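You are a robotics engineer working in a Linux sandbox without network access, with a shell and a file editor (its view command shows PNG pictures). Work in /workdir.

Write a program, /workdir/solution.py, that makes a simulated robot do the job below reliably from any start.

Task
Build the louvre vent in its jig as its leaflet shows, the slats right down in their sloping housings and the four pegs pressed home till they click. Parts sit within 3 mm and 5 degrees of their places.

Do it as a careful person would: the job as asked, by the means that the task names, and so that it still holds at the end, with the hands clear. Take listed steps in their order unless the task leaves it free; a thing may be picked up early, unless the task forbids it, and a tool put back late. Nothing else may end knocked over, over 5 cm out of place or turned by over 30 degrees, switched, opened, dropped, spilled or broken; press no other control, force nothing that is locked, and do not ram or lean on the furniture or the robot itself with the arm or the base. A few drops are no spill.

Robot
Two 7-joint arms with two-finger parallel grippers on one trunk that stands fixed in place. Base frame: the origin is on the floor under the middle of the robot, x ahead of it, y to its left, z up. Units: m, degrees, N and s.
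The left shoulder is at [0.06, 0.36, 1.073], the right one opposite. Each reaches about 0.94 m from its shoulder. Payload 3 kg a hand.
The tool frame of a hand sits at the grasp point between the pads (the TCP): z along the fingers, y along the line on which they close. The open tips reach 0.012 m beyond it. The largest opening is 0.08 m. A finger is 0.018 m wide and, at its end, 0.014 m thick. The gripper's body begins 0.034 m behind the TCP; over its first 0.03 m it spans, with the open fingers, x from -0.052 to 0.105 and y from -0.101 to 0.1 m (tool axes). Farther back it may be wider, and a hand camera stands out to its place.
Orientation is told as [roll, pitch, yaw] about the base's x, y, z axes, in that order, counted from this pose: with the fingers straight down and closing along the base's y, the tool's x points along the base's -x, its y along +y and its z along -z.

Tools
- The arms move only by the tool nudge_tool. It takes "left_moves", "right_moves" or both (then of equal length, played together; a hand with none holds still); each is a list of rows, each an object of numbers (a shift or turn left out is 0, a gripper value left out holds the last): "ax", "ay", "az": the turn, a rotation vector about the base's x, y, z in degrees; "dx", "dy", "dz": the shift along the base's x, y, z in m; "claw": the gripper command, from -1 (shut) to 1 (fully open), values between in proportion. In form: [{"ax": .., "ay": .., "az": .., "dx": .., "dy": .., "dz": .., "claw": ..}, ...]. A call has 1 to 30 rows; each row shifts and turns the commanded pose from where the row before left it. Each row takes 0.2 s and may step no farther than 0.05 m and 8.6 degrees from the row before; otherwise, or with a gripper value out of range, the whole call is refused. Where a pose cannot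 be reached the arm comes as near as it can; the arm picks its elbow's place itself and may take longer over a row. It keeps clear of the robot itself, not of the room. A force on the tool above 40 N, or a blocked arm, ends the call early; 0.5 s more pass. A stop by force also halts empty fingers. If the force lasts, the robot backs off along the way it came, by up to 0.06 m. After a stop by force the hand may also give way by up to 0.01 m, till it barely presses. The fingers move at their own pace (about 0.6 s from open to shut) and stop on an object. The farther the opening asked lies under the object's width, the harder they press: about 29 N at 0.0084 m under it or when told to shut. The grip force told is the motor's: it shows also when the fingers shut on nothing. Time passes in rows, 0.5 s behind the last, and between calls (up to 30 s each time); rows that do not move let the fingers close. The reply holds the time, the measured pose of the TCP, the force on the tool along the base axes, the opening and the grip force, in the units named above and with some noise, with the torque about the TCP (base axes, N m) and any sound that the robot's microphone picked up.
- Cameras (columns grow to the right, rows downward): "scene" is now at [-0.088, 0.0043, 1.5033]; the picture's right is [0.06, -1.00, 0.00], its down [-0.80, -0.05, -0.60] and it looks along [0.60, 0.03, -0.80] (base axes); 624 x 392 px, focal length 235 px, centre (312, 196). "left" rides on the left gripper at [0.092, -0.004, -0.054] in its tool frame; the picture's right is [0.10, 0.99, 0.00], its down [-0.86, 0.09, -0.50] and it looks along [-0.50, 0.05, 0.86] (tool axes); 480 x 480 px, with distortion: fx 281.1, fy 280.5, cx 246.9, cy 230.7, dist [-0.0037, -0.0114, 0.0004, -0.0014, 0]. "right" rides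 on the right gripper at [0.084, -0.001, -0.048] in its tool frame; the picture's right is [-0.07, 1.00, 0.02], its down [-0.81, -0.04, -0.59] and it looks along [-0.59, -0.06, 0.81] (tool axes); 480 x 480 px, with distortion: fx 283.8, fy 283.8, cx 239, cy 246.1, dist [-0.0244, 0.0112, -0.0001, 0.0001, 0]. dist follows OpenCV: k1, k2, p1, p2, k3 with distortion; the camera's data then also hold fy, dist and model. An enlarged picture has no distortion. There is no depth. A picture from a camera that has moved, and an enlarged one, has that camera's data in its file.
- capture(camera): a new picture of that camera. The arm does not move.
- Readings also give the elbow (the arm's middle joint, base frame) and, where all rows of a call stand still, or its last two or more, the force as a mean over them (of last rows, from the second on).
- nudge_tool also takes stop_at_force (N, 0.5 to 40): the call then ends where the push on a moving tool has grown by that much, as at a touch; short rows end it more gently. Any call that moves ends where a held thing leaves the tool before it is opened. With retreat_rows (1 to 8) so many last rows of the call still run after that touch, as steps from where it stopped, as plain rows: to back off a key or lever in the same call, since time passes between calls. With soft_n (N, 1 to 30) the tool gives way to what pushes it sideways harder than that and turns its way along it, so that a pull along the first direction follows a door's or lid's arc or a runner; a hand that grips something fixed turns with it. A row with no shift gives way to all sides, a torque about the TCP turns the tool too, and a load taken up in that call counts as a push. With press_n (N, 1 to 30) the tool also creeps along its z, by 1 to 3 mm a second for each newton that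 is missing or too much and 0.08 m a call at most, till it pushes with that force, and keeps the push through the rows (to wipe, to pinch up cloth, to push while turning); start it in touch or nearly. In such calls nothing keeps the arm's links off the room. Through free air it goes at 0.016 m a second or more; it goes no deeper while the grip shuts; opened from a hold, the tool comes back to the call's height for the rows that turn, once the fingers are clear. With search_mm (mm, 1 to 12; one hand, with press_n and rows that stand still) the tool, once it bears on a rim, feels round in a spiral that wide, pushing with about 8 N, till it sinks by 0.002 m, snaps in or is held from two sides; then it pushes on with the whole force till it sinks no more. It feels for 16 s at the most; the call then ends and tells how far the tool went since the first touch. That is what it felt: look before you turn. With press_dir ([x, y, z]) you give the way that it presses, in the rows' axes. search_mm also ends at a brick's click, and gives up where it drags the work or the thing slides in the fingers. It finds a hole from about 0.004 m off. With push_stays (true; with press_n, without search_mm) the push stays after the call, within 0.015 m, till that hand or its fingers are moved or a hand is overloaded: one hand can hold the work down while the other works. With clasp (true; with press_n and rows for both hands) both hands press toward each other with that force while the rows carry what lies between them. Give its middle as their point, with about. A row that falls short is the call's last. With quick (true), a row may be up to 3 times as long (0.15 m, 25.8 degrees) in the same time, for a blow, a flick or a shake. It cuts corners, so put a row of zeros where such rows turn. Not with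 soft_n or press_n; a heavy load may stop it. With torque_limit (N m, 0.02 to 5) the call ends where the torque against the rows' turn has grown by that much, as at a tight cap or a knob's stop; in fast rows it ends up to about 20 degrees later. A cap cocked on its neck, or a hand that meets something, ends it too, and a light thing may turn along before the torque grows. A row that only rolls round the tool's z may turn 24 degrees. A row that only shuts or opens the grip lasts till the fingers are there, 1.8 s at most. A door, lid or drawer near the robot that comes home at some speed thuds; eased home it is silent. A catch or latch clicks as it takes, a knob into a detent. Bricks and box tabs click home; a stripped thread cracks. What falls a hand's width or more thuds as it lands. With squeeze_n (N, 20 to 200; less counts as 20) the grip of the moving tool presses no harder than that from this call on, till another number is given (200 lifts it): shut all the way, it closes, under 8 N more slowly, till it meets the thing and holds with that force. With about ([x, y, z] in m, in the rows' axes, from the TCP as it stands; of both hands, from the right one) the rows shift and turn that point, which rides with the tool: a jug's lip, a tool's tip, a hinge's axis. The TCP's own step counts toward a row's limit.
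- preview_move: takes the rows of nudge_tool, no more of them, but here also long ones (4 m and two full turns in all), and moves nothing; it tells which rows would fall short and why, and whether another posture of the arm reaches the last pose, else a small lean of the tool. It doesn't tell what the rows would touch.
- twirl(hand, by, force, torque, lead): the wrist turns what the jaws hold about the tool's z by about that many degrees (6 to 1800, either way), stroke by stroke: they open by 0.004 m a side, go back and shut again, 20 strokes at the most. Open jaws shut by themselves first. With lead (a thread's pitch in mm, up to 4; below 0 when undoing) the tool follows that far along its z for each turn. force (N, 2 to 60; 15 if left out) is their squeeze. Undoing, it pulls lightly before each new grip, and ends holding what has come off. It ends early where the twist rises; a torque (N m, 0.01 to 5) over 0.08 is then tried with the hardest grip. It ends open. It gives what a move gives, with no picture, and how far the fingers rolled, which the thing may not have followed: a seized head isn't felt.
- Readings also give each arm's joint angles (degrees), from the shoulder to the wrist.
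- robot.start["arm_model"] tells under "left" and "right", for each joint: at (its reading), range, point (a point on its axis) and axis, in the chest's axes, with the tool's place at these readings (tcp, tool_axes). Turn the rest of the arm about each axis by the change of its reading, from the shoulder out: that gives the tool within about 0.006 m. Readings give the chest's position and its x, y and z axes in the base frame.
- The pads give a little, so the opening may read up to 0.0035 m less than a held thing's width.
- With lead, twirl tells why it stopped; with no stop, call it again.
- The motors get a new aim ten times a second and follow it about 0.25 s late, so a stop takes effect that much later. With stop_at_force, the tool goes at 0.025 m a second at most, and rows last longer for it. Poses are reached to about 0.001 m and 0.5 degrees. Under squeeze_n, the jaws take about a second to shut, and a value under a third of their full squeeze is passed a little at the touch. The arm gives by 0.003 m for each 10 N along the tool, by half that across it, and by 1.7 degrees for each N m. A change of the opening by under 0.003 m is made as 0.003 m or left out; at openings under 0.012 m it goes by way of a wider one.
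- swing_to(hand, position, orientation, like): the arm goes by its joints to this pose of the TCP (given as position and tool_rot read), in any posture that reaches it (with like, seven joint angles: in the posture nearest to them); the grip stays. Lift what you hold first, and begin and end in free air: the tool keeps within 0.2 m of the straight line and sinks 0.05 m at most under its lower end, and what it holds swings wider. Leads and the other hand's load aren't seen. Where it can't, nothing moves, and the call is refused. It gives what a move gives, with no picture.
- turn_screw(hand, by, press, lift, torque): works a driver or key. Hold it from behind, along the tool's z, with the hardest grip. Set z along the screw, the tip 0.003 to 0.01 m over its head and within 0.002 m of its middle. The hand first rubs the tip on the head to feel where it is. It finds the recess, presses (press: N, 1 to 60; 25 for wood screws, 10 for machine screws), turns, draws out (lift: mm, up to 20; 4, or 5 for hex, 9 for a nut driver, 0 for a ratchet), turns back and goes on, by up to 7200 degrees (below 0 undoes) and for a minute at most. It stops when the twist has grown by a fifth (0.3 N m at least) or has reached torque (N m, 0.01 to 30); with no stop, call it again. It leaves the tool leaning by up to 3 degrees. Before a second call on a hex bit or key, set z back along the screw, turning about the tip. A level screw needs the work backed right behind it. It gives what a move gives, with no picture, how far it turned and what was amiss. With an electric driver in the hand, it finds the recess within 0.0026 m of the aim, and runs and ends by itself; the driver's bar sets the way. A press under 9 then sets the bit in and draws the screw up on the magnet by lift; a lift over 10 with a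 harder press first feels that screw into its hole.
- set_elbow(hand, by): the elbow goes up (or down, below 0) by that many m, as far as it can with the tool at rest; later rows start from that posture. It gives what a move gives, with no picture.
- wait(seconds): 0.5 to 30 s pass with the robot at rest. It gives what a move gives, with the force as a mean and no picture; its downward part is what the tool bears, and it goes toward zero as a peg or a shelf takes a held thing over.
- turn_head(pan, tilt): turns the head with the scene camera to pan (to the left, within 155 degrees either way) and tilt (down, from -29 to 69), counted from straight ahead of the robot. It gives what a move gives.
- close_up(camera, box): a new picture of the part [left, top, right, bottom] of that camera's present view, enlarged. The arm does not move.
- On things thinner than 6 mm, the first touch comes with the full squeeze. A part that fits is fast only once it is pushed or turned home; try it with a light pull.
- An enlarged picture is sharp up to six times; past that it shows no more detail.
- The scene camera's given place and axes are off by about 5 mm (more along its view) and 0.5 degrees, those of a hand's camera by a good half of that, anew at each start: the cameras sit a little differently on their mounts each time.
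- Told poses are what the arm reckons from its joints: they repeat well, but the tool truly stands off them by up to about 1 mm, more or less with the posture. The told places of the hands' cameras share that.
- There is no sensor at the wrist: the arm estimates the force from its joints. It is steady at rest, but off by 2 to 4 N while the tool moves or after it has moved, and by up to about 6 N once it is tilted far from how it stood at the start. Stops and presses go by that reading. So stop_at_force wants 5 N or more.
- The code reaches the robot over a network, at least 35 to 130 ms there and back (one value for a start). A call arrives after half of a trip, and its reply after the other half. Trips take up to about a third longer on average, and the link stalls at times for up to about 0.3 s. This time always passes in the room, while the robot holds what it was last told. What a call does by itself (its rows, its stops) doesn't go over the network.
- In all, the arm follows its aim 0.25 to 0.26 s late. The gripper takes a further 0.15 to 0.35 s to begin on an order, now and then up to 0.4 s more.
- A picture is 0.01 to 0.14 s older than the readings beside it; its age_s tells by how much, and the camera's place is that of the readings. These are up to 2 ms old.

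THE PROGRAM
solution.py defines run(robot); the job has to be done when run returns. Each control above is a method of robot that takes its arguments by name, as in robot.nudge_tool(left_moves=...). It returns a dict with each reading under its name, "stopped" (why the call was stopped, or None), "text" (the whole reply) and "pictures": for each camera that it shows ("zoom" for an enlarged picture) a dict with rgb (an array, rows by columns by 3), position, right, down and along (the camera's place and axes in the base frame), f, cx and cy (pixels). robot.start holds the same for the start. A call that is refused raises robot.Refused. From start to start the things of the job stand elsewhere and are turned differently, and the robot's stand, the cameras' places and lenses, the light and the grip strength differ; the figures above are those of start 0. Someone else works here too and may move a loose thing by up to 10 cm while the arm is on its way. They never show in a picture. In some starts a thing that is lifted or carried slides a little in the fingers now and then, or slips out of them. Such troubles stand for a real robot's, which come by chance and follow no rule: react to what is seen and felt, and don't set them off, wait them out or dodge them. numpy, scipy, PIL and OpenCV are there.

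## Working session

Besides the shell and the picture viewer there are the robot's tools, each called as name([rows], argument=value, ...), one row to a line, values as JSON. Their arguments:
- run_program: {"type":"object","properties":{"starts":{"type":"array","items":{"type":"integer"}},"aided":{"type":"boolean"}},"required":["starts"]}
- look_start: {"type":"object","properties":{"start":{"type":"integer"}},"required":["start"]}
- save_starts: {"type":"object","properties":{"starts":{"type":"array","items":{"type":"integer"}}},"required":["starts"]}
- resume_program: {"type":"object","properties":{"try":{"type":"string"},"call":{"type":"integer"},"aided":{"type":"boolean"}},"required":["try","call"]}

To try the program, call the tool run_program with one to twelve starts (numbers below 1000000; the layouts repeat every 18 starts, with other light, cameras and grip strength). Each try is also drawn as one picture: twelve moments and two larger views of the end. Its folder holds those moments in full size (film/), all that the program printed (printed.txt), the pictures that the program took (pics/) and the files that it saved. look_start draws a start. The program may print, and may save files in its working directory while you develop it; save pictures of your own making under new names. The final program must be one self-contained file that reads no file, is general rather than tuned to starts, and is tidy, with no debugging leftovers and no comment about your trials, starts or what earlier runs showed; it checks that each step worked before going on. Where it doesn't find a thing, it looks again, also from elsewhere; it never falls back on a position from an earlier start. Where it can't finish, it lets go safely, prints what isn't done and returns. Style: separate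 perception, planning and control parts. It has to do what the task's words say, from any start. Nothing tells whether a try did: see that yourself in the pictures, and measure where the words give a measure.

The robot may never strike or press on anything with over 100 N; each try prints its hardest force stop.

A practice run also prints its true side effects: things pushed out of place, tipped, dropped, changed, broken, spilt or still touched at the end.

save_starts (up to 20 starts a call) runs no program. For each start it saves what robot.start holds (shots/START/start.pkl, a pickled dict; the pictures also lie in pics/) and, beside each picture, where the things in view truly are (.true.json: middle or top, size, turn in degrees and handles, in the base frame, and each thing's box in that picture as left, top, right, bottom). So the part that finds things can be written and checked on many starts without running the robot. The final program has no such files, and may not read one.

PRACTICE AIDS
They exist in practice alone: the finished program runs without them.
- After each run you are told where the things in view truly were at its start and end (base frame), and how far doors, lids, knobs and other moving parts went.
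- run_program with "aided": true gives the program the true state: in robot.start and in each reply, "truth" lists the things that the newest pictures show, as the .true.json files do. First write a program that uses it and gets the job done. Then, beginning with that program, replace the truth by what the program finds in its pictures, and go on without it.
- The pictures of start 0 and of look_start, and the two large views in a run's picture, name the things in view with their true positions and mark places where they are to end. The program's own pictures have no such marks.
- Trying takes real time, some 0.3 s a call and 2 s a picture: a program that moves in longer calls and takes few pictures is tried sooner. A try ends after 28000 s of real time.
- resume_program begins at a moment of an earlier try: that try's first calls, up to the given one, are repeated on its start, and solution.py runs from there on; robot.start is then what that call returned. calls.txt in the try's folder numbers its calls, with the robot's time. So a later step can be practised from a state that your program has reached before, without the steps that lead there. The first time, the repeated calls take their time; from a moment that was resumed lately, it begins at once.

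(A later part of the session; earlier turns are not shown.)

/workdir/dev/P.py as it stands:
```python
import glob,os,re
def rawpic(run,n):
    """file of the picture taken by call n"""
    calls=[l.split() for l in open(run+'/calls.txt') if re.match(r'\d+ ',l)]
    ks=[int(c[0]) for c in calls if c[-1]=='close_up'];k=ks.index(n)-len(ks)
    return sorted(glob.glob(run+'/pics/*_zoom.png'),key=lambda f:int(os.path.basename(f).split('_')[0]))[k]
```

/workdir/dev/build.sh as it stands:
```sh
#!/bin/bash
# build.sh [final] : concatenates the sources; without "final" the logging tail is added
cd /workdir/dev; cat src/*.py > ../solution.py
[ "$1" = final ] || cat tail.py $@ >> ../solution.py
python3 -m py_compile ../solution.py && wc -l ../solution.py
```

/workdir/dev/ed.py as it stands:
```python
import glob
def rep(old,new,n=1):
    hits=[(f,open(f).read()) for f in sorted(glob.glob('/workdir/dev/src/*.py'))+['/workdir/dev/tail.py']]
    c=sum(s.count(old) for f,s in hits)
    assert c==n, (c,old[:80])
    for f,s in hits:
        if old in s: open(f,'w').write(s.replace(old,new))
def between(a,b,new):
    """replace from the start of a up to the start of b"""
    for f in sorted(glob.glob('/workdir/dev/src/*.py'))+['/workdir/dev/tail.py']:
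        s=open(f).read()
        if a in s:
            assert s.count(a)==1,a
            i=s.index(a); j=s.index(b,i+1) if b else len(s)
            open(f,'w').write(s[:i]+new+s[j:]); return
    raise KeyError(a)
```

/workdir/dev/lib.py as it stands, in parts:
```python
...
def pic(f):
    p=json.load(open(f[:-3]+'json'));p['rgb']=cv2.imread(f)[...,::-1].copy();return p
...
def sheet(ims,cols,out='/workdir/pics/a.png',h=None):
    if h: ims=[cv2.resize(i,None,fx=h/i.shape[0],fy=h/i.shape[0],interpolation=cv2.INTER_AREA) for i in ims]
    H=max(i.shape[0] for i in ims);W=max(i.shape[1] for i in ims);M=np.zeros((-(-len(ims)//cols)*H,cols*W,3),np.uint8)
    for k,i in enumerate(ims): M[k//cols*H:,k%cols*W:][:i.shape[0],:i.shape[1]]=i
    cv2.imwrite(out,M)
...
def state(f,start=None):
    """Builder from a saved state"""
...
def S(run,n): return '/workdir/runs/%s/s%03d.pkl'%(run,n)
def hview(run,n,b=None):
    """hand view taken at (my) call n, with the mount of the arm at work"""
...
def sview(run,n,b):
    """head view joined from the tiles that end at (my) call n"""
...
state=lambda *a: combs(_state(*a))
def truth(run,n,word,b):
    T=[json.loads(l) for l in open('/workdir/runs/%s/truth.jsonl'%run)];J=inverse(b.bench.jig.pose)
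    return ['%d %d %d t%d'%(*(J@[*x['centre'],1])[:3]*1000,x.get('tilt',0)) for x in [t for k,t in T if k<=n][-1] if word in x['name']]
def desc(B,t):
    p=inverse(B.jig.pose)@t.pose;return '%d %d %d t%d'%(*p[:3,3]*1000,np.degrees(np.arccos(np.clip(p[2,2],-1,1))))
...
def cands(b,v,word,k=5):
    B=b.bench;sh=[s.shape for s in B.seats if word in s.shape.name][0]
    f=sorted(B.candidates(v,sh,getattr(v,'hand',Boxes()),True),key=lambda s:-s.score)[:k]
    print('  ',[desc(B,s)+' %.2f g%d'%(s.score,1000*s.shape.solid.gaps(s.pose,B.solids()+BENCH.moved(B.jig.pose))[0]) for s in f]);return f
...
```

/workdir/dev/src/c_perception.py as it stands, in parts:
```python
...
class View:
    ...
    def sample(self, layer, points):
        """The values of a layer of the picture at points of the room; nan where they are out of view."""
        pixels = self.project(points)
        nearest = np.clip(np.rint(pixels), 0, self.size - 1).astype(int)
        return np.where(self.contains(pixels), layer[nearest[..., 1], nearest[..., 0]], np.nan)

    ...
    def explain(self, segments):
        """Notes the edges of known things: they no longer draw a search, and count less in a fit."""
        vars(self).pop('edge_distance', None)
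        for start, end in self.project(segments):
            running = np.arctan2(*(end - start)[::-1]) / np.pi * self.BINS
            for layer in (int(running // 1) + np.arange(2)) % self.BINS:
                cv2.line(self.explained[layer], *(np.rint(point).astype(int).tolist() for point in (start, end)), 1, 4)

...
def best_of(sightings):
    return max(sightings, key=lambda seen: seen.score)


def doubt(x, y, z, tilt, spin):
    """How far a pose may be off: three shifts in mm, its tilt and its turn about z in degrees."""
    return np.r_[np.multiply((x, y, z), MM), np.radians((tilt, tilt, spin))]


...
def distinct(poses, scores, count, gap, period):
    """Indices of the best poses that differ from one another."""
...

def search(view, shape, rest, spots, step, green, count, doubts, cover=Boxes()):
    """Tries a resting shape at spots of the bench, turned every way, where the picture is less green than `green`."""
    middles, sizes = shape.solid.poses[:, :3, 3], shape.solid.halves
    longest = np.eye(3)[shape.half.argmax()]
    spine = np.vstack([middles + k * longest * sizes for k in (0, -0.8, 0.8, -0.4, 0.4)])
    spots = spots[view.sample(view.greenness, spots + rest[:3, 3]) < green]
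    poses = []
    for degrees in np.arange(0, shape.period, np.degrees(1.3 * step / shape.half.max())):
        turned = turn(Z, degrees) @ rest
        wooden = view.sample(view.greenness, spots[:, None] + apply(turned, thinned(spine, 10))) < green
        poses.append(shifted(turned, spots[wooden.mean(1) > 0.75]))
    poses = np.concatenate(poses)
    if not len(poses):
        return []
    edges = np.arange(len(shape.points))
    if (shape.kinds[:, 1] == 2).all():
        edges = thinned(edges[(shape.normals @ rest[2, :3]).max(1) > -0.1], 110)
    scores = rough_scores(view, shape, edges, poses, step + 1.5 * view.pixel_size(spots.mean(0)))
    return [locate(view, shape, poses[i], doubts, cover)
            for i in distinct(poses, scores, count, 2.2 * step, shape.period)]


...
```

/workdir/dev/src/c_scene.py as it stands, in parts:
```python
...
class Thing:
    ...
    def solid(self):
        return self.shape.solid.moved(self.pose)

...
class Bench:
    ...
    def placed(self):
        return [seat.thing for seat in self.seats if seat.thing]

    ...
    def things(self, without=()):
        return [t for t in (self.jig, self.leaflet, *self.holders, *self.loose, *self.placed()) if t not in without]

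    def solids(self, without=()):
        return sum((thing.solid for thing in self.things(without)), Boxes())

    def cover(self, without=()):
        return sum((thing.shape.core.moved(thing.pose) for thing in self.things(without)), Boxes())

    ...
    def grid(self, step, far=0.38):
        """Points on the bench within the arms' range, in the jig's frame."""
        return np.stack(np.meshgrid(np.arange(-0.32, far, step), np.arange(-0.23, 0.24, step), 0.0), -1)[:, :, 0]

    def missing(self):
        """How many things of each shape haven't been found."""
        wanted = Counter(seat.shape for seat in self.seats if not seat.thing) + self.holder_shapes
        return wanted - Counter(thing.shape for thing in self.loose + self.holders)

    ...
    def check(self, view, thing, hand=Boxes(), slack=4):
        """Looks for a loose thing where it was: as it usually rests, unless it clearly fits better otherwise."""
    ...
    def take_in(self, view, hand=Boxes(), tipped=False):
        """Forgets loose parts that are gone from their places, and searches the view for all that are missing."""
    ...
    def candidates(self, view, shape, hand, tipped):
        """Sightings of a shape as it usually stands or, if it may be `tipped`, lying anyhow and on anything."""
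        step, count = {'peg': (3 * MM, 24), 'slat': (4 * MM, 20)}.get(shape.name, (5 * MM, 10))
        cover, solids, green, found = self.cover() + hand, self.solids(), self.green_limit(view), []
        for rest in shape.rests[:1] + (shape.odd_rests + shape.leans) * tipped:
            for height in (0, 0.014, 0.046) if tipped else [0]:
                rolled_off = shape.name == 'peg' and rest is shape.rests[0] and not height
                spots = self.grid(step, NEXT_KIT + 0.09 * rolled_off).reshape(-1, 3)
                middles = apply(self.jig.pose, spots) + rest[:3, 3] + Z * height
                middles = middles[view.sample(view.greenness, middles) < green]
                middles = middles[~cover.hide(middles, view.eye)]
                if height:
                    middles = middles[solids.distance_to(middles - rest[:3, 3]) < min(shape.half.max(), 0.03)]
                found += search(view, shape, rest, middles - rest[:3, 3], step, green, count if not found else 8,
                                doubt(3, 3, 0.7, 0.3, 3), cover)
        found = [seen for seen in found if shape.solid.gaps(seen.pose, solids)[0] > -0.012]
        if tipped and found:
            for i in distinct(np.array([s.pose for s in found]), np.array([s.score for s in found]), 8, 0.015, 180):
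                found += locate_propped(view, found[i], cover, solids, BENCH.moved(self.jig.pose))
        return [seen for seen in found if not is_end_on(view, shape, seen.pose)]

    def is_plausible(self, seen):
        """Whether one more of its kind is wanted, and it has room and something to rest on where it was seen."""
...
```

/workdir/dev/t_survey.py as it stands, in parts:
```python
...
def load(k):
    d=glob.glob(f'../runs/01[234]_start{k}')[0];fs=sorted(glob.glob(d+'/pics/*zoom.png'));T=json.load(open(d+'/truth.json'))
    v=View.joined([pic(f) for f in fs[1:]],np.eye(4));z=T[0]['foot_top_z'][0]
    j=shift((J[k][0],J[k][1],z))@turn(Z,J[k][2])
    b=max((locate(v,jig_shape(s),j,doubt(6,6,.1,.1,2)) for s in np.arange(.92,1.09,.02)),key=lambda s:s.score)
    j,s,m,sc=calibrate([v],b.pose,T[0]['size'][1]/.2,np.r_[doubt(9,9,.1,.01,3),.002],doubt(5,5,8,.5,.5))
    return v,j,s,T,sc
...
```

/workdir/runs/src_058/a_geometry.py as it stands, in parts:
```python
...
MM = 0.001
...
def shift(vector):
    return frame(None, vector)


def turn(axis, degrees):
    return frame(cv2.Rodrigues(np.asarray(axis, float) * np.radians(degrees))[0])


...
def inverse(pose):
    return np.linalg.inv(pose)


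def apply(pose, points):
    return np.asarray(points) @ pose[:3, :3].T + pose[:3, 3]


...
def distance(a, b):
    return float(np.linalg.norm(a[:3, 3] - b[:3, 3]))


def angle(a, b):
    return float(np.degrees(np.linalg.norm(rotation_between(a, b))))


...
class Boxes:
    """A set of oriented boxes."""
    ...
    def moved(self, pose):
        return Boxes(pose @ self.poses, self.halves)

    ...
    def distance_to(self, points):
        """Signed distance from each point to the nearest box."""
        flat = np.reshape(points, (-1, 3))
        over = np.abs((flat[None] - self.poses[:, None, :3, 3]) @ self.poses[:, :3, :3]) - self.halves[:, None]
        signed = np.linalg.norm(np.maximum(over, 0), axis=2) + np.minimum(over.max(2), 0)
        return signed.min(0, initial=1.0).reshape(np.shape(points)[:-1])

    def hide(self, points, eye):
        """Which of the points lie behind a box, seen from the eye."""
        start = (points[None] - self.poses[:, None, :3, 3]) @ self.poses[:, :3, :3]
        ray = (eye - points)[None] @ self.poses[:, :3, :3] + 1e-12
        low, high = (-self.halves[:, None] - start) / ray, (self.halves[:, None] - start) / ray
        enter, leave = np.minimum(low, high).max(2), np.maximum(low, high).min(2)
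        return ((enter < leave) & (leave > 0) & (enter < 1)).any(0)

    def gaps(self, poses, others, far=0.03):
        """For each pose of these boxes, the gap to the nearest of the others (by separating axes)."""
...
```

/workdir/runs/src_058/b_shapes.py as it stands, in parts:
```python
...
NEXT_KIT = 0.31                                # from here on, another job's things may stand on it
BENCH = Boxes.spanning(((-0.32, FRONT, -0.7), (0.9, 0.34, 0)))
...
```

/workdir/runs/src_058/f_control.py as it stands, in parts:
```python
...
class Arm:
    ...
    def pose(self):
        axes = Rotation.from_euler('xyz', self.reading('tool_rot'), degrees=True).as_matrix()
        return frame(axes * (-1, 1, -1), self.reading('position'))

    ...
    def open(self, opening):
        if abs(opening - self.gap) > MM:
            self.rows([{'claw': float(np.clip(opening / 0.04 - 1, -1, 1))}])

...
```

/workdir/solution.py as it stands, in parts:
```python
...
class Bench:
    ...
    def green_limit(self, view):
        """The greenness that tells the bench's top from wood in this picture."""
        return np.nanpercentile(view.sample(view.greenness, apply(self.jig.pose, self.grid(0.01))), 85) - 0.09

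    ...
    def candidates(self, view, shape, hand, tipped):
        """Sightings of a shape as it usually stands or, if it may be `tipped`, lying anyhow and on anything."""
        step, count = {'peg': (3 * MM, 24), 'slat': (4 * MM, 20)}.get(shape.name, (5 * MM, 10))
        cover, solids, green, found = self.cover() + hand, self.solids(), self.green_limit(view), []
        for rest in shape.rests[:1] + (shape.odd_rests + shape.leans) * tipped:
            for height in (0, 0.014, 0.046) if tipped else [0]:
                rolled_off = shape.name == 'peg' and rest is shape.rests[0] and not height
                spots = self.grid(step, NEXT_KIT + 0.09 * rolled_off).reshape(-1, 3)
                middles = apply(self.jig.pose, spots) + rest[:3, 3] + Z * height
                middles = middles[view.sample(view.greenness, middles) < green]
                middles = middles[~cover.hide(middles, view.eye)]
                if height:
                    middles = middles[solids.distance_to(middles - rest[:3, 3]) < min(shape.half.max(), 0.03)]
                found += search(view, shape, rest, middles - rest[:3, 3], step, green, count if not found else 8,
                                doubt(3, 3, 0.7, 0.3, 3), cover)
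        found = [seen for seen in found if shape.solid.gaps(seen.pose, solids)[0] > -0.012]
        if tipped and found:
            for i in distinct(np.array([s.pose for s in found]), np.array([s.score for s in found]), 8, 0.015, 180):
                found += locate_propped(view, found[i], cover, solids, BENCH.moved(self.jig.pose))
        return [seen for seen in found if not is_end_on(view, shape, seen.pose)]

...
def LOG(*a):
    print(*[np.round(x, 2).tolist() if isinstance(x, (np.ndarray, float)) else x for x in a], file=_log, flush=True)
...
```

```bash
cd /workdir && grep "PLAN\|SETBACK\|take_in\|heard" runs/060_start3616/log.txt | cut -c1-150 | head -48; cat dev/drop.py
```

```text
#95 take_in 21s missing {}
#95 PLAN 1s right rail [-0.22, -0.19] -> [-0.14, -0.13] cost 0.61 grip [0.0, -0.0, 15.0] w23 s0 tilts [0, 0] rise 0
#105 SETBACK the right arm was stopped on its way: stopped (right hand): the held thing left the tool; the commanded pose is now the measured one
#113 take_in 13s missing {}
#113 PLAN 0s right left stile [-0.15, 0.01] -> [-0.26, -0.18] cost 9.42 grip [-6.0, 106.0, -11.0] w21 s0 tilts [24, 90] rise 0
#125 SETBACK the right arm was stopped on its way: stopped (right hand): the held thing left the tool; the commanded pose is now the measured one
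#132 take_in 20s missing {'left stile': 1}
#137 take_in 8s missing {'left stile': 1}
#140 take_in 5s missing {'left stile': 1}
#143 take_in 11s missing {'left stile': 1}
#146 take_in 12s missing {'left stile': 1}
#149 take_in 8s missing {'left stile': 1}
#154 take_in 8s missing {'left stile': 1}
#159 take_in 9s missing {'left stile': 1}
#162 take_in 9s missing {'left stile': 1}
#165 take_in 12s missing {'left stile': 1}
#168 take_in 12s missing {'left stile': 1}
#171 take_in 12s missing {'left stile': 1}
#174 take_in 8s missing {}
#174 PLAN 0s right left stile [-0.19, -0.16] -> [-0.26, -0.18] cost 5.93 grip [-3.0, 101.0, -11.0] w21 s0 tilts [9, 90] rise 0
#199 take_in 6s missing {}
#199 PLAN 0s left left stile [-0.26, -0.18] -> left stile cost 0.82 grip [-0.0, 0.0, 13.0] w23 s0 tilts [0, 0] rise 0
#227 PLAN 2s left slat [0.22, 0.01] -> slat 4 cost 0.39 grip [0.0, -0.0, 17.0] w8 s0 tilts [0, 40] rise 3
#268 PLAN 1s left slat [0.21, -0.04] -> slat 3 cost 0.72 grip [0.0, -0.0, 17.0] w8 s0 tilts [0, 40] rise 3
#312 PLAN 1s left slat [0.21, 0.05] -> slat 2 cost 0.59 grip [-0.0, 0.0, 17.0] w8 s0 tilts [1, 40] rise 8
#400 SETBACK the slat 2 does not go in
#416 take_in 0s missing {}
#416 PLAN 1s left slat [-0.24, -0.15] -> slat 2 cost 0.99 grip [0.0, 0.0, 17.0] w8 s0 tilts [0, 40] rise 8
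#458 PLAN 3s left rail [0.03, -0.19] -> [-0.28, -0.13] cost 0.37 grip [12.0, 0.0, 15.0] w23 s0 tilts [0, 0] rise 0
#475 PLAN 0s left slat [0.22, 0.1] -> slat 1 cost 0.65 grip [24.0, 0.0, 18.0] w8 s0 tilts [12, 41] rise 3
#523 take_in 0s missing {}
#527 take_in 0s missing {}
#527 PLAN 1s left rail [-0.16, -0.15] -> back rail cost 4.76 grip [12.0, 0.0, 23.0] w23 s0 tilts [0, 6] rise 18
#564 PLAN 3s left rail [-0.28, -0.13] -> front rail cost 1.32 grip [12.0, 0.0, 23.0] w23 s0 tilts [0, 0] rise 14
#606 take_in 0s missing {}
#606 PLAN 4s left peg [0.24, -0.1] -> back right peg cost 3.63 grip [-1.0, -1.0, 28.0] w14 s0 tilts [20, 20] rise 19
   #639 ['heard: snap']
#643 PLAN 2s left peg [0.17, -0.2] -> [-0.16, -0.17] cost 3.58 grip [-5.0, -0.0, 19.0] w14 s0 tilts [0, 0] rise 0
#663 PLAN 3s right peg [-0.16, -0.17] -> back left peg cost 2.26 grip [-8.0, -0.0, 21.0] w14 s0 tilts [42, 43] rise 19
   #699 ['heard: snap']
#703 PLAN 2s left peg [0.2, -0.14] -> [0.1, -0.17] cost 7.65 grip [-6.0, -0.0, 1.0] w52 s0 tilts [0, 1] rise 0
#728 take_in 4s missing {}
#728 PLAN 11s left peg [0.1, -0.17] -> [0.02, -0.17] cost 3.25 grip [-7.0, 0.0, 20.0] w14 s0 tilts [15, 15] rise 0
#745 PLAN 10s left peg [0.02, -0.17] -> [0.13, -0.09] cost 2.29 grip [-8.0, -0.0, 25.0] w14 s0 tilts [42, 43] rise 0 RAKE [130.63, -59.98] [0.0, 48.0]
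#777 take_in 14s missing {}
#777 PLAN 5s left peg [0.02, -0.17] -> front right peg cost 1.42 grip [-8.0, -0.0, 21.0] w14 s0 tilts [42, 43] rise 19
   #810 ['heard: snap']
#817 take_in 0s missing {}

# ---- stress: the first carry to each seat is dropped somewhere on its way
_dropped=set(); _rng=None
@_wrap(Builder,'travel')
def _(old,self,arm,joints):
    global _rng
    m=self.move
    _rng=_rng or np.random.default_rng(int(abs(self.rig.robot.start['left_position'][0])*1e4))
    if m and m.arm is arm and m.landing.seat and m.landing.seat.name not in _dropped and any(w in m.landing.seat.name for w in DROP):
        _dropped.add(m.landing.seat.name)
        goal=self.planner.route(arm,joints,arm.hand()+m.thing.shape.solid.moved(self.held))[0]
        f=_rng.uniform(0.02,0.95); arm.swing(arm.joints,arm.joints+(goal-arm.joints)*f); arm.open(arm.gap+.008)
        LOG('#%d FORCED DROP'%_S['n'],f,_tw(inverse(self.bench.jig.pose)@arm.pose@self.held)); arm.shut()
        raise Setback('forced drop',0)
    return old(self,arm,joints)
```

```bash
cd /workdir && dev/R <<'E'
run='060_start3616'
b=state(S(run,174));B=b.bench
for n in (113,132,149,174): print(n,truth(run,n,'left stile',b),truth(run,n,'rail',b))
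print([(t.shape.name,desc(B,t)) for t in B.loose if t.shape.name in('rail','left stile')])
b0=state(S(run,113));print([(t.shape.name,desc(B,t)) for t in b0.bench.loose if t.shape.name in('rail','left stile')])
v=V(run,132);print(v.shape)
sheet([v[v.shape[0]//2-60:,v.shape[1]//2-150:][:520,:620],V(run,149),V(run,171),V(run,174)],2,h=460)
E
sed -n '/#312 PLAN/,/#400 SETBACK/p' runs/060_start3616/log.txt | cut -c1-190 | head -24
```

```text
113 ['-150 15 26 t92'] ['-160 -145 21 t0', '26 -191 21 t0']
132 ['-191 -158 46 t100'] ['-160 -145 21 t0', '26 -191 21 t0']
149 ['-191 -158 46 t100'] ['-160 -145 21 t0', '26 -191 21 t0']
174 ['-191 -158 46 t100'] ['-160 -145 21 t0', '26 -191 21 t0']
[('rail', '25 -190 21 t0'), ('rail', '-161 -144 20 t0'), ('left stile', '-192 -158 46 t99')]
[('rail', '25 -191 21 t0'), ('left stile', '-152 14 28 t92'), ('rail', '-161 -145 21 t0')]
(1151, 1238, 3)
#312 PLAN 1s left slat [0.21, 0.05] -> slat 2 cost 0.59 grip [-0.0, 0.0, 17.0] w8 s0 tilts [1, 40] rise 8
 #321 take 0.78 [0.1, -0.3, -0.3, -0.0, -0.2, -0.0] gap 7.8
 #325 sight [] [78] slid [13.9, 0.1, 0.5, 0.0, 0.4, -0.1] drift [0.0, 0.4, -0.3] at [-14.1, -0.4, 64.0, 0.2, 0.8, -0.0] F [-0.0, -2.0, 1.0]
 #328 sight [] [79] slid [-6.9, -0.0, 1.7, -0.0, -1.4, -0.1] drift [0.0, 0.1, -0.0] at [7.3, 0.1, 61.4, 0.2, -1.4, -0.0] F [-1.0, -1.0, 2.0]
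   #331 nudge_tool row 14 (left hand): F changed by as much as was asked; the  []
 #332 level slid [-0.1, 0.0, -1.7, 0.0, 0.3, 0.1] gap 7.8
 #335 sight [] [79] drift [-0.3, 0.4, 0.0] at [1.3, 1.0, 42.0, 0.0, 0.1, 0.0] F [-0.0, -1.0, -0.0]
 #339 sight [] [72] drift [-0.0, 0.5, -0.3] at [1.6, 1.3, 27.4, 0.1, -0.4, 0.3] F [-2.0, -3.0, 8.0]
   #343 nudge_tool row 14 (left hand): F changed by as much as was asked; the  []
 #344 level slid [0.0, 0.2, -2.0, 0.0, -0.1, 0.2] gap 7.8
 #347 sight [] [72] drift [-0.2, -0.2, -0.4] at [1.1, 1.5, 40.8, -0.2, -0.3, 0.2] F [-0.0, -1.0, 3.0]
 #351 sight [] [60] slid [-0.1, -0.1, 0.1, -0.0, -2.8, -0.1] drift [-0.0, -0.2, -0.2] at [2.8, 1.5, 25.7, 0.1, -3.2, 0.3] F [-1.0, -2.0, 7.0]
   #355 nudge_tool row 12 (left hand): F changed by as much as was asked; the  []
 #356 level slid [0.0, 0.0, 0.8, -0.0, -0.4, 0.1] gap 7.8
 #359 sight [] [76] slid [-0.5, 0.1, -0.3, 0.0, 0.0, 0.1] drift [-0.2, -0.3, -0.3] at [1.4, 1.0, 41.1, -0.2, -0.3, -0.0] F [-0.0, 0.0, -0.0]
 #363 sight [] [72] drift [0.0, -0.4, -0.4] at [1.3, 0.6, 27.5, 0.1, -0.3, 0.4] F [-3.0, -3.0, 7.0]
   #367 nudge_tool row 13 (left hand): F changed by as much as was asked; the  []
 #368 level slid [0.2, 0.1, -0.5, 0.0, -0.5, 0.0] gap 7.8
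 #371 sight [] [75] drift [-0.1, -0.5, -0.3] at [1.5, 1.0, 42.4, 0.2, -0.2, -0.0] F [2.0, -2.0, 0.0]
   #373 nudge_tool row 14 (left hand): F changed by as much as was asked; the  []
 #375 sight [] [75] slid [-0.5, 0.0, 0.1, -0.0, 2.6, -0.0] drift [-0.1, -0.4, -0.3] at [0.1, -0.6, 34.5, 0.5, 2.4, -0.1] F [-0.0, 0.0, 5.0]
   #379 nudge_tool row 13 (left hand): F changed by as much as was asked; the  []
 #380 level slid [-0.0, 0.0, -0.5, -0.0, 0.1, -0.1] gap 7.8
 #383 sight [] [76] slid [0.5, 0.0, -0.0, 0.0, -0.0, 0.0] drift [-0.3, -0.3, -0.1] at [0.4, 1.4, 42.0, -0.0, -0.0, 0.1] F [-0.0, -2.0, 1.0]
```

View /workdir/pics/a.png

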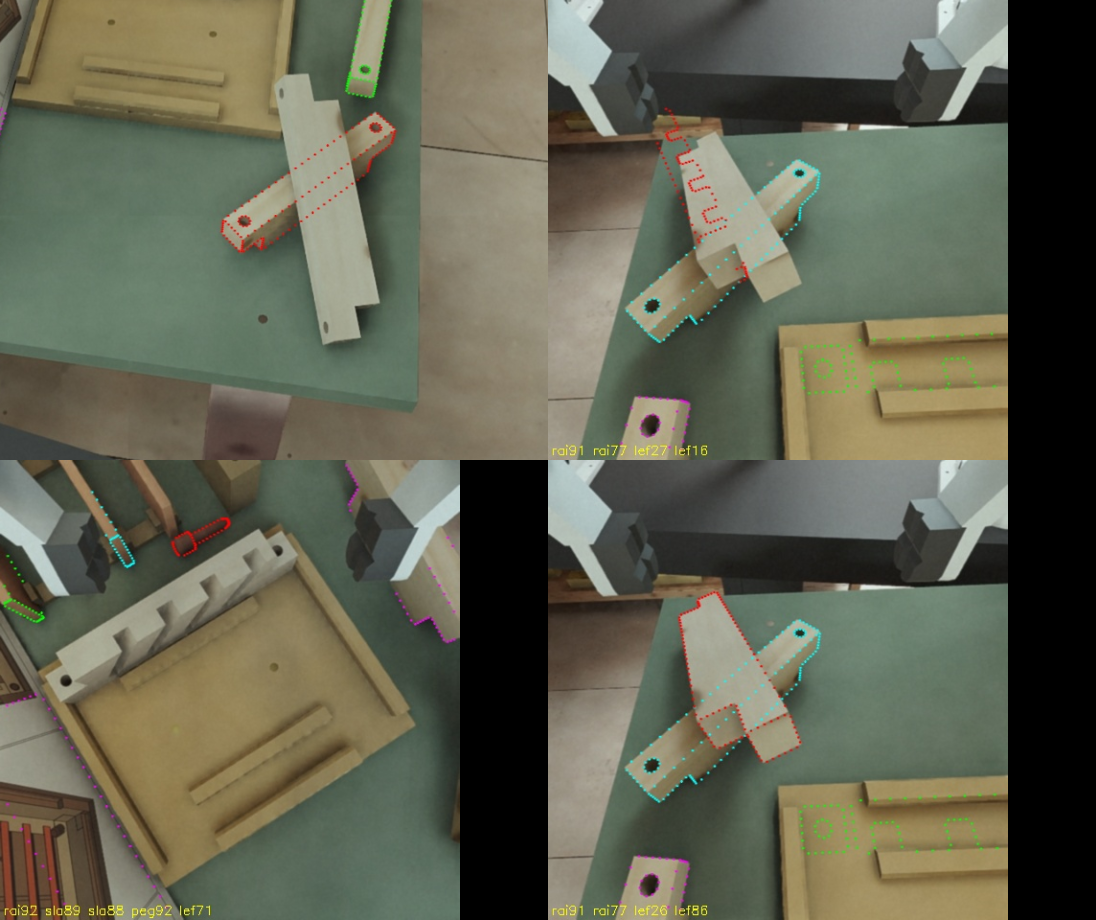

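```bash
cd /workdir && dev/R <<'E'
run='060_start3616'
b=state(S(run,174));B=b.bench
t=[t for t in B.loose if 'stile' in t.shape.name][0];B.loose.remove(t)
old=locate_propped
def locate_propped(view,seen,*a):
    r=old(view,seen,*a);s=best_of(r) if r else None
    print('   from',desc(B,seen),'%.2f'%seen.score,'off %dmm %ddeg'%(distance(seen.pose,t.pose)*1000,angle(seen.pose,t.pose)),'->',s and (desc(B,s),'%.2f'%s.score,'off %dmm %ddeg'%(distance(s.pose,t.pose)*1000,angle(s.pose,t.pose))));return r
print('slope',np.degrees(np.arcsin(t.pose[2,1])))
for n,head in ((132,1),(149,0)):
    v=sview(run,n,b) if head else hview(run,n,b);hand=getattr(v,'hand',Boxes())
    for x in B.things(): B.explain(v,x,hand)
    s=B.check(v,t,hand,2);print(n,'true fit',desc(B,s),s.score,B.is_plausible(s),t.shape.core.gaps(s.pose,B.solids()))
    cands(b,v,'left stile',3)
E
ls /workdir/dev; grep -l "FORCED" runs/*/log.txt
```

```text
slope 19.719023464492324
132 true fit -192 -159 47 t100 0.7884211931727652 True [0.002]
   ['-62 121 70 t162 0.54 g3', '-58 123 64 t162 0.53 g-1', '-52 122 66 t162 0.52 g0']
149 true fit -192 -158 46 t100 0.9651923045101914 True [0.001]
   ['-173 -151 69 t159 0.37 g2', '-173 -154 54 t88 0.36 g0', '-177 -152 66 t159 0.34 g1']
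D
DT
L
P.py
R
RS
ST
T
TT
build.sh
drop.py
ed.py
lib.py
m1.py
m2.py
m3.py
m4.py
meas.py
pegcheck.py
src
t_bench.py
t_cal.py
t_cover.py
t_jig.py
t_kin.py
t_post.py
t_survey.py
tail.py
runs/039_start14/log.txt
runs/040_start14/log.txt
```

```bash
cd /workdir && cat dev/TT | head -20; dev/R <<'E'
import lib
run='060_start3616'
b=state(S(run,174));B=b.bench
t=[t for t in B.loose if 'stile' in t.shape.name][0];B.loose.remove(t)
old=locate_propped
def lp(view,seen,*a):
    t0=time.time();r=old(view,seen,*a);s=best_of(r) if r else None
    print('   from',desc(B,seen),'%.2f'%seen.score,'off %dmm %ddeg'%(distance(seen.pose,t.pose)*1000,angle(seen.pose,t.pose)),'->',s and (desc(B,s),'%.2f'%s.score,'off %dmm %ddeg'%(distance(s.pose,t.pose)*1000,angle(s.pose,t.pose))),'%.1fs'%(time.time()-t0));return r
lib.locate_propped=lp
os_=search
def se(*a):
    r=os_(*a)
    for s in r:
        if distance(s.pose,t.pose)<.04 and angle(s.pose,t.pose)<50: print('     near',desc(B,s),'%.2f'%s.score,'off %dmm %ddeg'%(distance(s.pose,t.pose)*1000,angle(s.pose,t.pose)),'gap',s.shape.solid.gaps(s.pose,B.solids()))
    return r
lib.search=se
for n,head in ((132,1),(149,0)):
    v=sview(run,n,b) if head else hview(run,n,b);hand=getattr(v,'hand',Boxes())
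    for x in B.things(): B.explain(v,x,hand)
    cands(b,v,'left stile',3)
E
```

```text
#!/usr/bin/env python3
# TT word [xmin] : truth changes (base frame, mm) in the newest try
import json,sys,glob
d=sorted(glob.glob('/workdir/runs/*/truth.jsonl'))[-1]; last=set(); o=[]
for l in open(d):
    n,t=json.loads(l)
    now={'%d %d %d y%d t%d'%(*[round(v*1000) for v in x['centre']],x['yaw'],x.get('tilt',0)) for x in t if sys.argv[1] in x['name'] and x['centre'][0]>float((sys.argv+[0])[2])}
    if now-last: o.append('#%d '%n+' & '.join(sorted(now-last)))
    last|=now
print('; '.join(o))
     near -185 -167 11 t89 0.30 off 36mm 22deg gap [-0.024]
     near -187 -161 25 t90 0.27 off 21mm 22deg gap [-0.028]
     near -192 -164 25 t90 0.34 off 21mm 22deg gap [-0.028]
   from -33 136 57 t90 0.48 off 335mm 162deg -> ('-39 133 69 t89', '0.50', 'off 330mm 161deg') 0.6s
   from -55 134 57 t90 0.39 off 324mm 29deg -> ('-80 130 76 t91', '0.49', 'off 311mm 32deg') 0.5s
   from 55 130 67 t0 0.39 off 381mm 104deg -> ('38 125 80 t7', '0.43', 'off 368mm 104deg') 0.7s
   from -95 135 67 t179 0.37 off 310mm 80deg -> ('-103 123 69 t131', '0.50', 'off 297mm 129deg') 0.5s
   from -54 119 66 t179 0.37 off 311mm 80deg -> ('-62 121 70 t162', '0.54', 'off 309mm 97deg') 0.6s
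   from -135 127 34 t179 0.37 off 291mm 80deg -> ('-136 123 50 t165', '0.40', 'off 287mm 91deg') 0.4s
   from -155 120 67 t179 0.31 off 282mm 80deg -> ('-153 118 82 t128', '0.47', 'off 282mm 60deg') 0.5s
   from -131 124 66 t0 0.31 off 290mm 156deg -> ('-128 129 73 t45', '0.48', 'off 296mm 154deg') 0.5s
   ['-62 121 70 t162 0.54 g3', '-58 123 64 t162 0.53 g-1', '-52 122 66 t162 0.52 g0']
     near -193 -165 11 t90 0.31 off 35mm 22deg gap [-0.024]
     near -197 -164 25 t89 0.23 off 22mm 22deg gap [-0.028]
     near -178 -159 25 t90 0.26 off 24mm 22deg gap [-0.028]
     near -195 -154 25 t90 0.21 off 21mm 22deg gap [-0.028]
     near -198 -166 57 t89 0.20 off 15mm 22deg gap [0.004]
     near -188 -161 57 t89 0.19 off 11mm 22deg gap [0.004]
     near -172 -154 57 t90 0.23 off 22mm 22deg gap [0.003]
     near -166 -153 58 t89 0.16 off 28mm 22deg gap [0.005]
   from -135 -134 66 t179 0.33 off 65mm 162deg -> ('-139 -136 70 t172', '0.34', 'off 61mm 169deg') 0.7s
   from -173 -154 57 t90 0.33 off 22mm 175deg -> ('-173 -154 54 t88', '0.36', 'off 21mm 175deg') 0.5s
   from -204 -165 66 t179 0.25 off 23mm 83deg -> ('-206 -161 66 t167', '0.32', 'off 24mm 95deg') 0.4s
   from -312 -218 11 t90 0.24 off 139mm 175deg -> None 0.1s
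   from -140 -140 57 t90 0.24 off 56mm 175deg -> ('-155 -146 54 t89', '0.34', 'off 39mm 174deg') 0.6s
   from -313 -192 11 t90 0.24 off 130mm 176deg -> None 0.1s
   from -189 -158 66 t179 0.23 off 20mm 162deg -> ('-173 -151 69 t159', '0.37', 'off 30mm 179deg') 0.4s
   from -140 -219 57 t89 0.22 off 80mm 161deg -> ('-137 -234 54 t42', '0.30', 'off 93mm 155deg') 0.4s
   ['-173 -151 69 t159 0.37 g2', '-173 -154 54 t88 0.36 g0', '-177 -152 66 t159 0.34 g1']
```

```bash
cd /workdir && cat dev/R; cat >> dev/lib.py <<'E'
def oddcases():
    import re
    out=[]
    for d in sorted(glob.glob('/workdir/runs/*_start*')):
        run=os.path.basename(d)
        if run<'030' or not os.path.exists(d+'/truth.jsonl') or not glob.glob(d+'/s*.pkl'): continue
        ss=sorted(int(f.split('/s')[-1][:-4]) for f in glob.glob(d+'/s[0-9]*.pkl'))
        if not ss: continue
        T=[json.loads(l) for l in open(d+'/truth.jsonl')];J=inverse(pickle.load(open(S(run,ss[0]),'rb'))['jig']);seen=Counter()
        for n in map(int,re.findall(r'#(\d+) take_in',open(d+'/log.txt').read())):
            tt=[t for k,t in T if k<=n];sn=[s for s in ss if s>=n]
            if not tt or not sn: continue
            for x in tt[-1]:
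                w=next((w for w in ('left stile','right stile','rail','slat','peg') if w in x['name']),None)
                if not w: continue
                p=(J@[*x['centre'],1])[:3]*1000;t=x.get('tilt',0)
                odd=(p[2]>9 and t>10) if w=='peg' else (t>6 and not (w=='slat' and 34<t<46 and abs(p[0])<4)) or (w!='slat' and p[2]>38)
                key=(w,*np.round(p/10).astype(int))
                if odd and seen[key]<2:
                    try: head=pic(rawpic(d,n))['position'][2]>1.4
                    except Exception: continue
                    seen[key]+=1;out.append((run,n,sn[0],w,bool(head),p.round().tolist(),t))
    return out
def oddtest(i):
    run,n,sn,w,head,p,tilt=pickle.load(open('/tmp/odd.pkl','rb'))[i]
    b=state(S(run,sn));B=b.bench;v=sview(run,n,b) if head else hview(run,n,b);P=apply(B.jig.pose,np.array(p)*MM)
    mine=sorted([t for t in B.loose if t.shape.name==w],key=lambda t:np.linalg.norm(t.pose[:3,3]-P))
    if mine and (np.linalg.norm(mine[0].pose[:3,3]-P)<.02 or not B.missing()[mine[0].shape]): B.loose.remove(mine[0])
    before=list(B.loose);t0=time.time();B.take_in(v,getattr(v,'hand',Boxes()),tipped=True)
    new=[t for t in B.loose+B.placed() if t not in before and t.shape.name==w]
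    e=min([np.linalg.norm(t.pose[:3,3]-P) for t in new]+[9])*1000
    print(i,'OK' if e<6 else 'WRONG' if any(t in B.loose for t in new) else 'none','%ds'%(time.time()-t0),run,n,w,'head' if head else 'hand',p,tilt,flush=True)
E
dev/R <<'E'
c=oddcases();pickle.dump(c,open('/tmp/odd.pkl','wb'));print(len(c),Counter(x[3] for x in c))
E
cat > dev/OT <<'E'
#!/bin/bash
printf '%s\n' "$@" | OMP_NUM_THREADS=1 OPENBLAS_NUM_THREADS=1 xargs -P2 -I{} bash -c 'echo "oddtest({})" | /workdir/dev/R 2>&1 | tail -1' | sort -n
E
chmod +x dev/OT
```

```text
#!/bin/bash
# R : runs python from stdin with the dev library loaded
cd /workdir/dev; (echo "from lib import *"; cat) > /tmp/r$$.py; PYTHONPATH=$PYTHONPATH:/workdir/dev python3 /tmp/r$$.py
40 Counter({'slat': 26, 'left stile': 8, 'right stile': 4, 'rail': 2})
```

```bash
cd /workdir && timeout 575 dev/OT $(seq 0 39) > /tmp/ot0.txt; awk '{print $2}' /tmp/ot0.txt | sort | uniq -c; grep -v " OK " /tmp/ot0.txt
```

```text
     27 OK
      5 WRONG
      2 list
      6 none
0 WRONG 16s 039_start14 143 slat head [185.0, 0.0, 16.0] 90
IndexError: list index out of range
IndexError: list index out of range
1 WRONG 15s 039_start14 161 slat head [185.0, 0.0, 16.0] 90
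2 WRONG 15s 039_start14 245 slat head [187.0, -8.0, 16.0] 64
4 WRONG 15s 039_start14 263 slat head [187.0, -8.0, 16.0] 64
6 none 16s 040_start14 152 slat head [185.0, 7.0, 16.0] 90
11 WRONG 6s 040_start14 155 slat hand [216.0, 54.0, 24.0] 13
12 none 14s 040_start14 301 slat head [143.0, 5.0, 31.0] 89
28 none 10s 051_start109 257 slat hand [231.0, 110.0, 18.0] 112
30 none 10s 051_start109 363 slat hand [229.0, 119.0, 12.0] 87
38 none 20s 060_start3616 132 left stile head [-192.0, -159.0, 47.0] 100
39 none 9s 060_start3616 137 left stile hand [-192.0, -159.0, 47.0] 100
```

```bash
cd /workdir/dev && cp -r src ../runs/src_060 && python3 - <<'E'
from ed import *
between("        for rest in shape.rests[:1] + (shape.odd_rests + shape.leans) * tipped:","        return [seen for seen in found if not is_end_on",'''        for rest in shape.rests[:1] + (shape.odd_rests + shape.leans) * tipped:
            for lying in [rest] + raised(shape, rest) * tipped:
                rolled_off = shape.name == 'peg' and lying is shape.rests[0]
                spots = apply(self.jig.pose, self.grid(step, NEXT_KIT + 0.09 * rolled_off).reshape(-1, 3))
                spots = spots[view.sample(view.greenness, spots + lying[:3, 3]) < green]
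                spots = spots[~cover.hide(spots + lying[:3, 3], view.eye)]
                if lying is not rest:
                    props = self.solids([self.leaflet])
                    spots = spots[props.distance_to(spots + (lying - rest)[:3, 3]) < min(shape.half.max(), 0.03)]
                found += search(view, shape, lying, spots, step, green, count if not found else 8,
                                doubt(3, 3, 0.7, 0.3, 3), cover)
        found = [seen for seen in found if shape.solid.gaps(seen.pose, solids)[0] > -0.012]
        if tipped and found:
            for i in distinct(np.array([s.pose for s in found]), np.array([s.score for s in found]), 8, 0.015, 180):
                found += locate_propped(view, found[i], cover, solids, BENCH.moved(self.jig.pose))
''')
rep("def search(view, shape, rest,",'''def raised(shape, rest):
    """A resting pose as it turns out on top of something low or high; for a bar, also with one end on the bench."""
    poses = [shift(Z * height) @ rest for height in (0.014, 0.046)]
    for slope in (20, -20) if shape.name != 'peg' else ():
        across = np.cross(Z, rest[:3, shape.half.argmax()])
        poses.append(shift(Z * shape.half.max() * np.sin(np.radians(abs(slope)))) @ turn(across, slope) @ rest)
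    return poses


def search(view, shape, rest,''')
E
timeout 578 ./OT $(seq 0 39) > /tmp/ot1.txt; awk '{print $2}' /tmp/ot1.txt | sort | uniq -c; grep -v " OK " /tmp/ot1.txt; grep "^3[89] " /tmp/ot1.txt
```

```text
     27 OK
      6 WRONG
      2 list
      5 none
0 WRONG 26s 039_start14 143 slat head [185.0, 0.0, 16.0] 90
IndexError: list index out of range
IndexError: list index out of range
1 WRONG 26s 039_start14 161 slat head [185.0, 0.0, 16.0] 90
2 WRONG 22s 039_start14 245 slat head [187.0, -8.0, 16.0] 64
4 WRONG 25s 039_start14 263 slat head [187.0, -8.0, 16.0] 64
6 none 25s 040_start14 152 slat head [185.0, 7.0, 16.0] 90
11 WRONG 9s 040_start14 155 slat hand [216.0, 54.0, 24.0] 13
12 WRONG 23s 040_start14 301 slat head [143.0, 5.0, 31.0] 89
21 none 24s 044_start15 256 slat head [213.0, 55.0, 25.0] 13
28 none 16s 051_start109 257 slat hand [231.0, 110.0, 18.0] 112
30 none 16s 051_start109 363 slat hand [229.0, 119.0, 12.0] 87
39 none 9s 060_start3616 137 left stile hand [-192.0, -159.0, 47.0] 100
38 OK 31s 060_start3616 132 left stile head [-192.0, -159.0, 47.0] 100
39 none 9s 060_start3616 137 left stile hand [-192.0, -159.0, 47.0] 100
```

```bash
cd /workdir/dev && python3 - <<'E'
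from ed import *
rep("for slope in (20, -20) if shape.name != 'peg' else ():","for slope in (20, -20) if shape.name not in ('peg', 'slat') else ():")
rep("on top of something low or high; for a bar, also with one end on the bench.","on top of something low or high; for a stile or rail, also with one end down.")
rep("""                    props = self.solids([self.leaflet])
""","")
rep("""        cover, solids, green, found = self.cover() + hand, self.solids(), self.green_limit(view), []
""","""        cover, solids, props = self.cover() + hand, self.solids(), self.solids([self.leaflet])
        green, found = self.green_limit(view), []
""")
E
timeout 578 ./OT $(seq 0 39) > /tmp/ot2.txt; awk '{print $2}' /tmp/ot2.txt | sort | uniq -c; diff <(awk '{print $1,$2}' /tmp/ot0.txt) <(awk '{print $1,$2}' /tmp/ot2.txt); ./build.sh final; awk 'length>120' ../solution.py
```

```text
     28 OK
      5 WRONG
      2 list
      5 none
39c39
< 38 none
---
> 38 OK
2569 ../solution.py
```

```bash
cd /workdir && dev/build.sh final && grep -c "LOG\|_S\[\|truth\|pickle" solution.py; cp solution.py runs/solution_061.py; cp -r dev/src runs/src_061
```

```text
2569 ../solution.py
0
```

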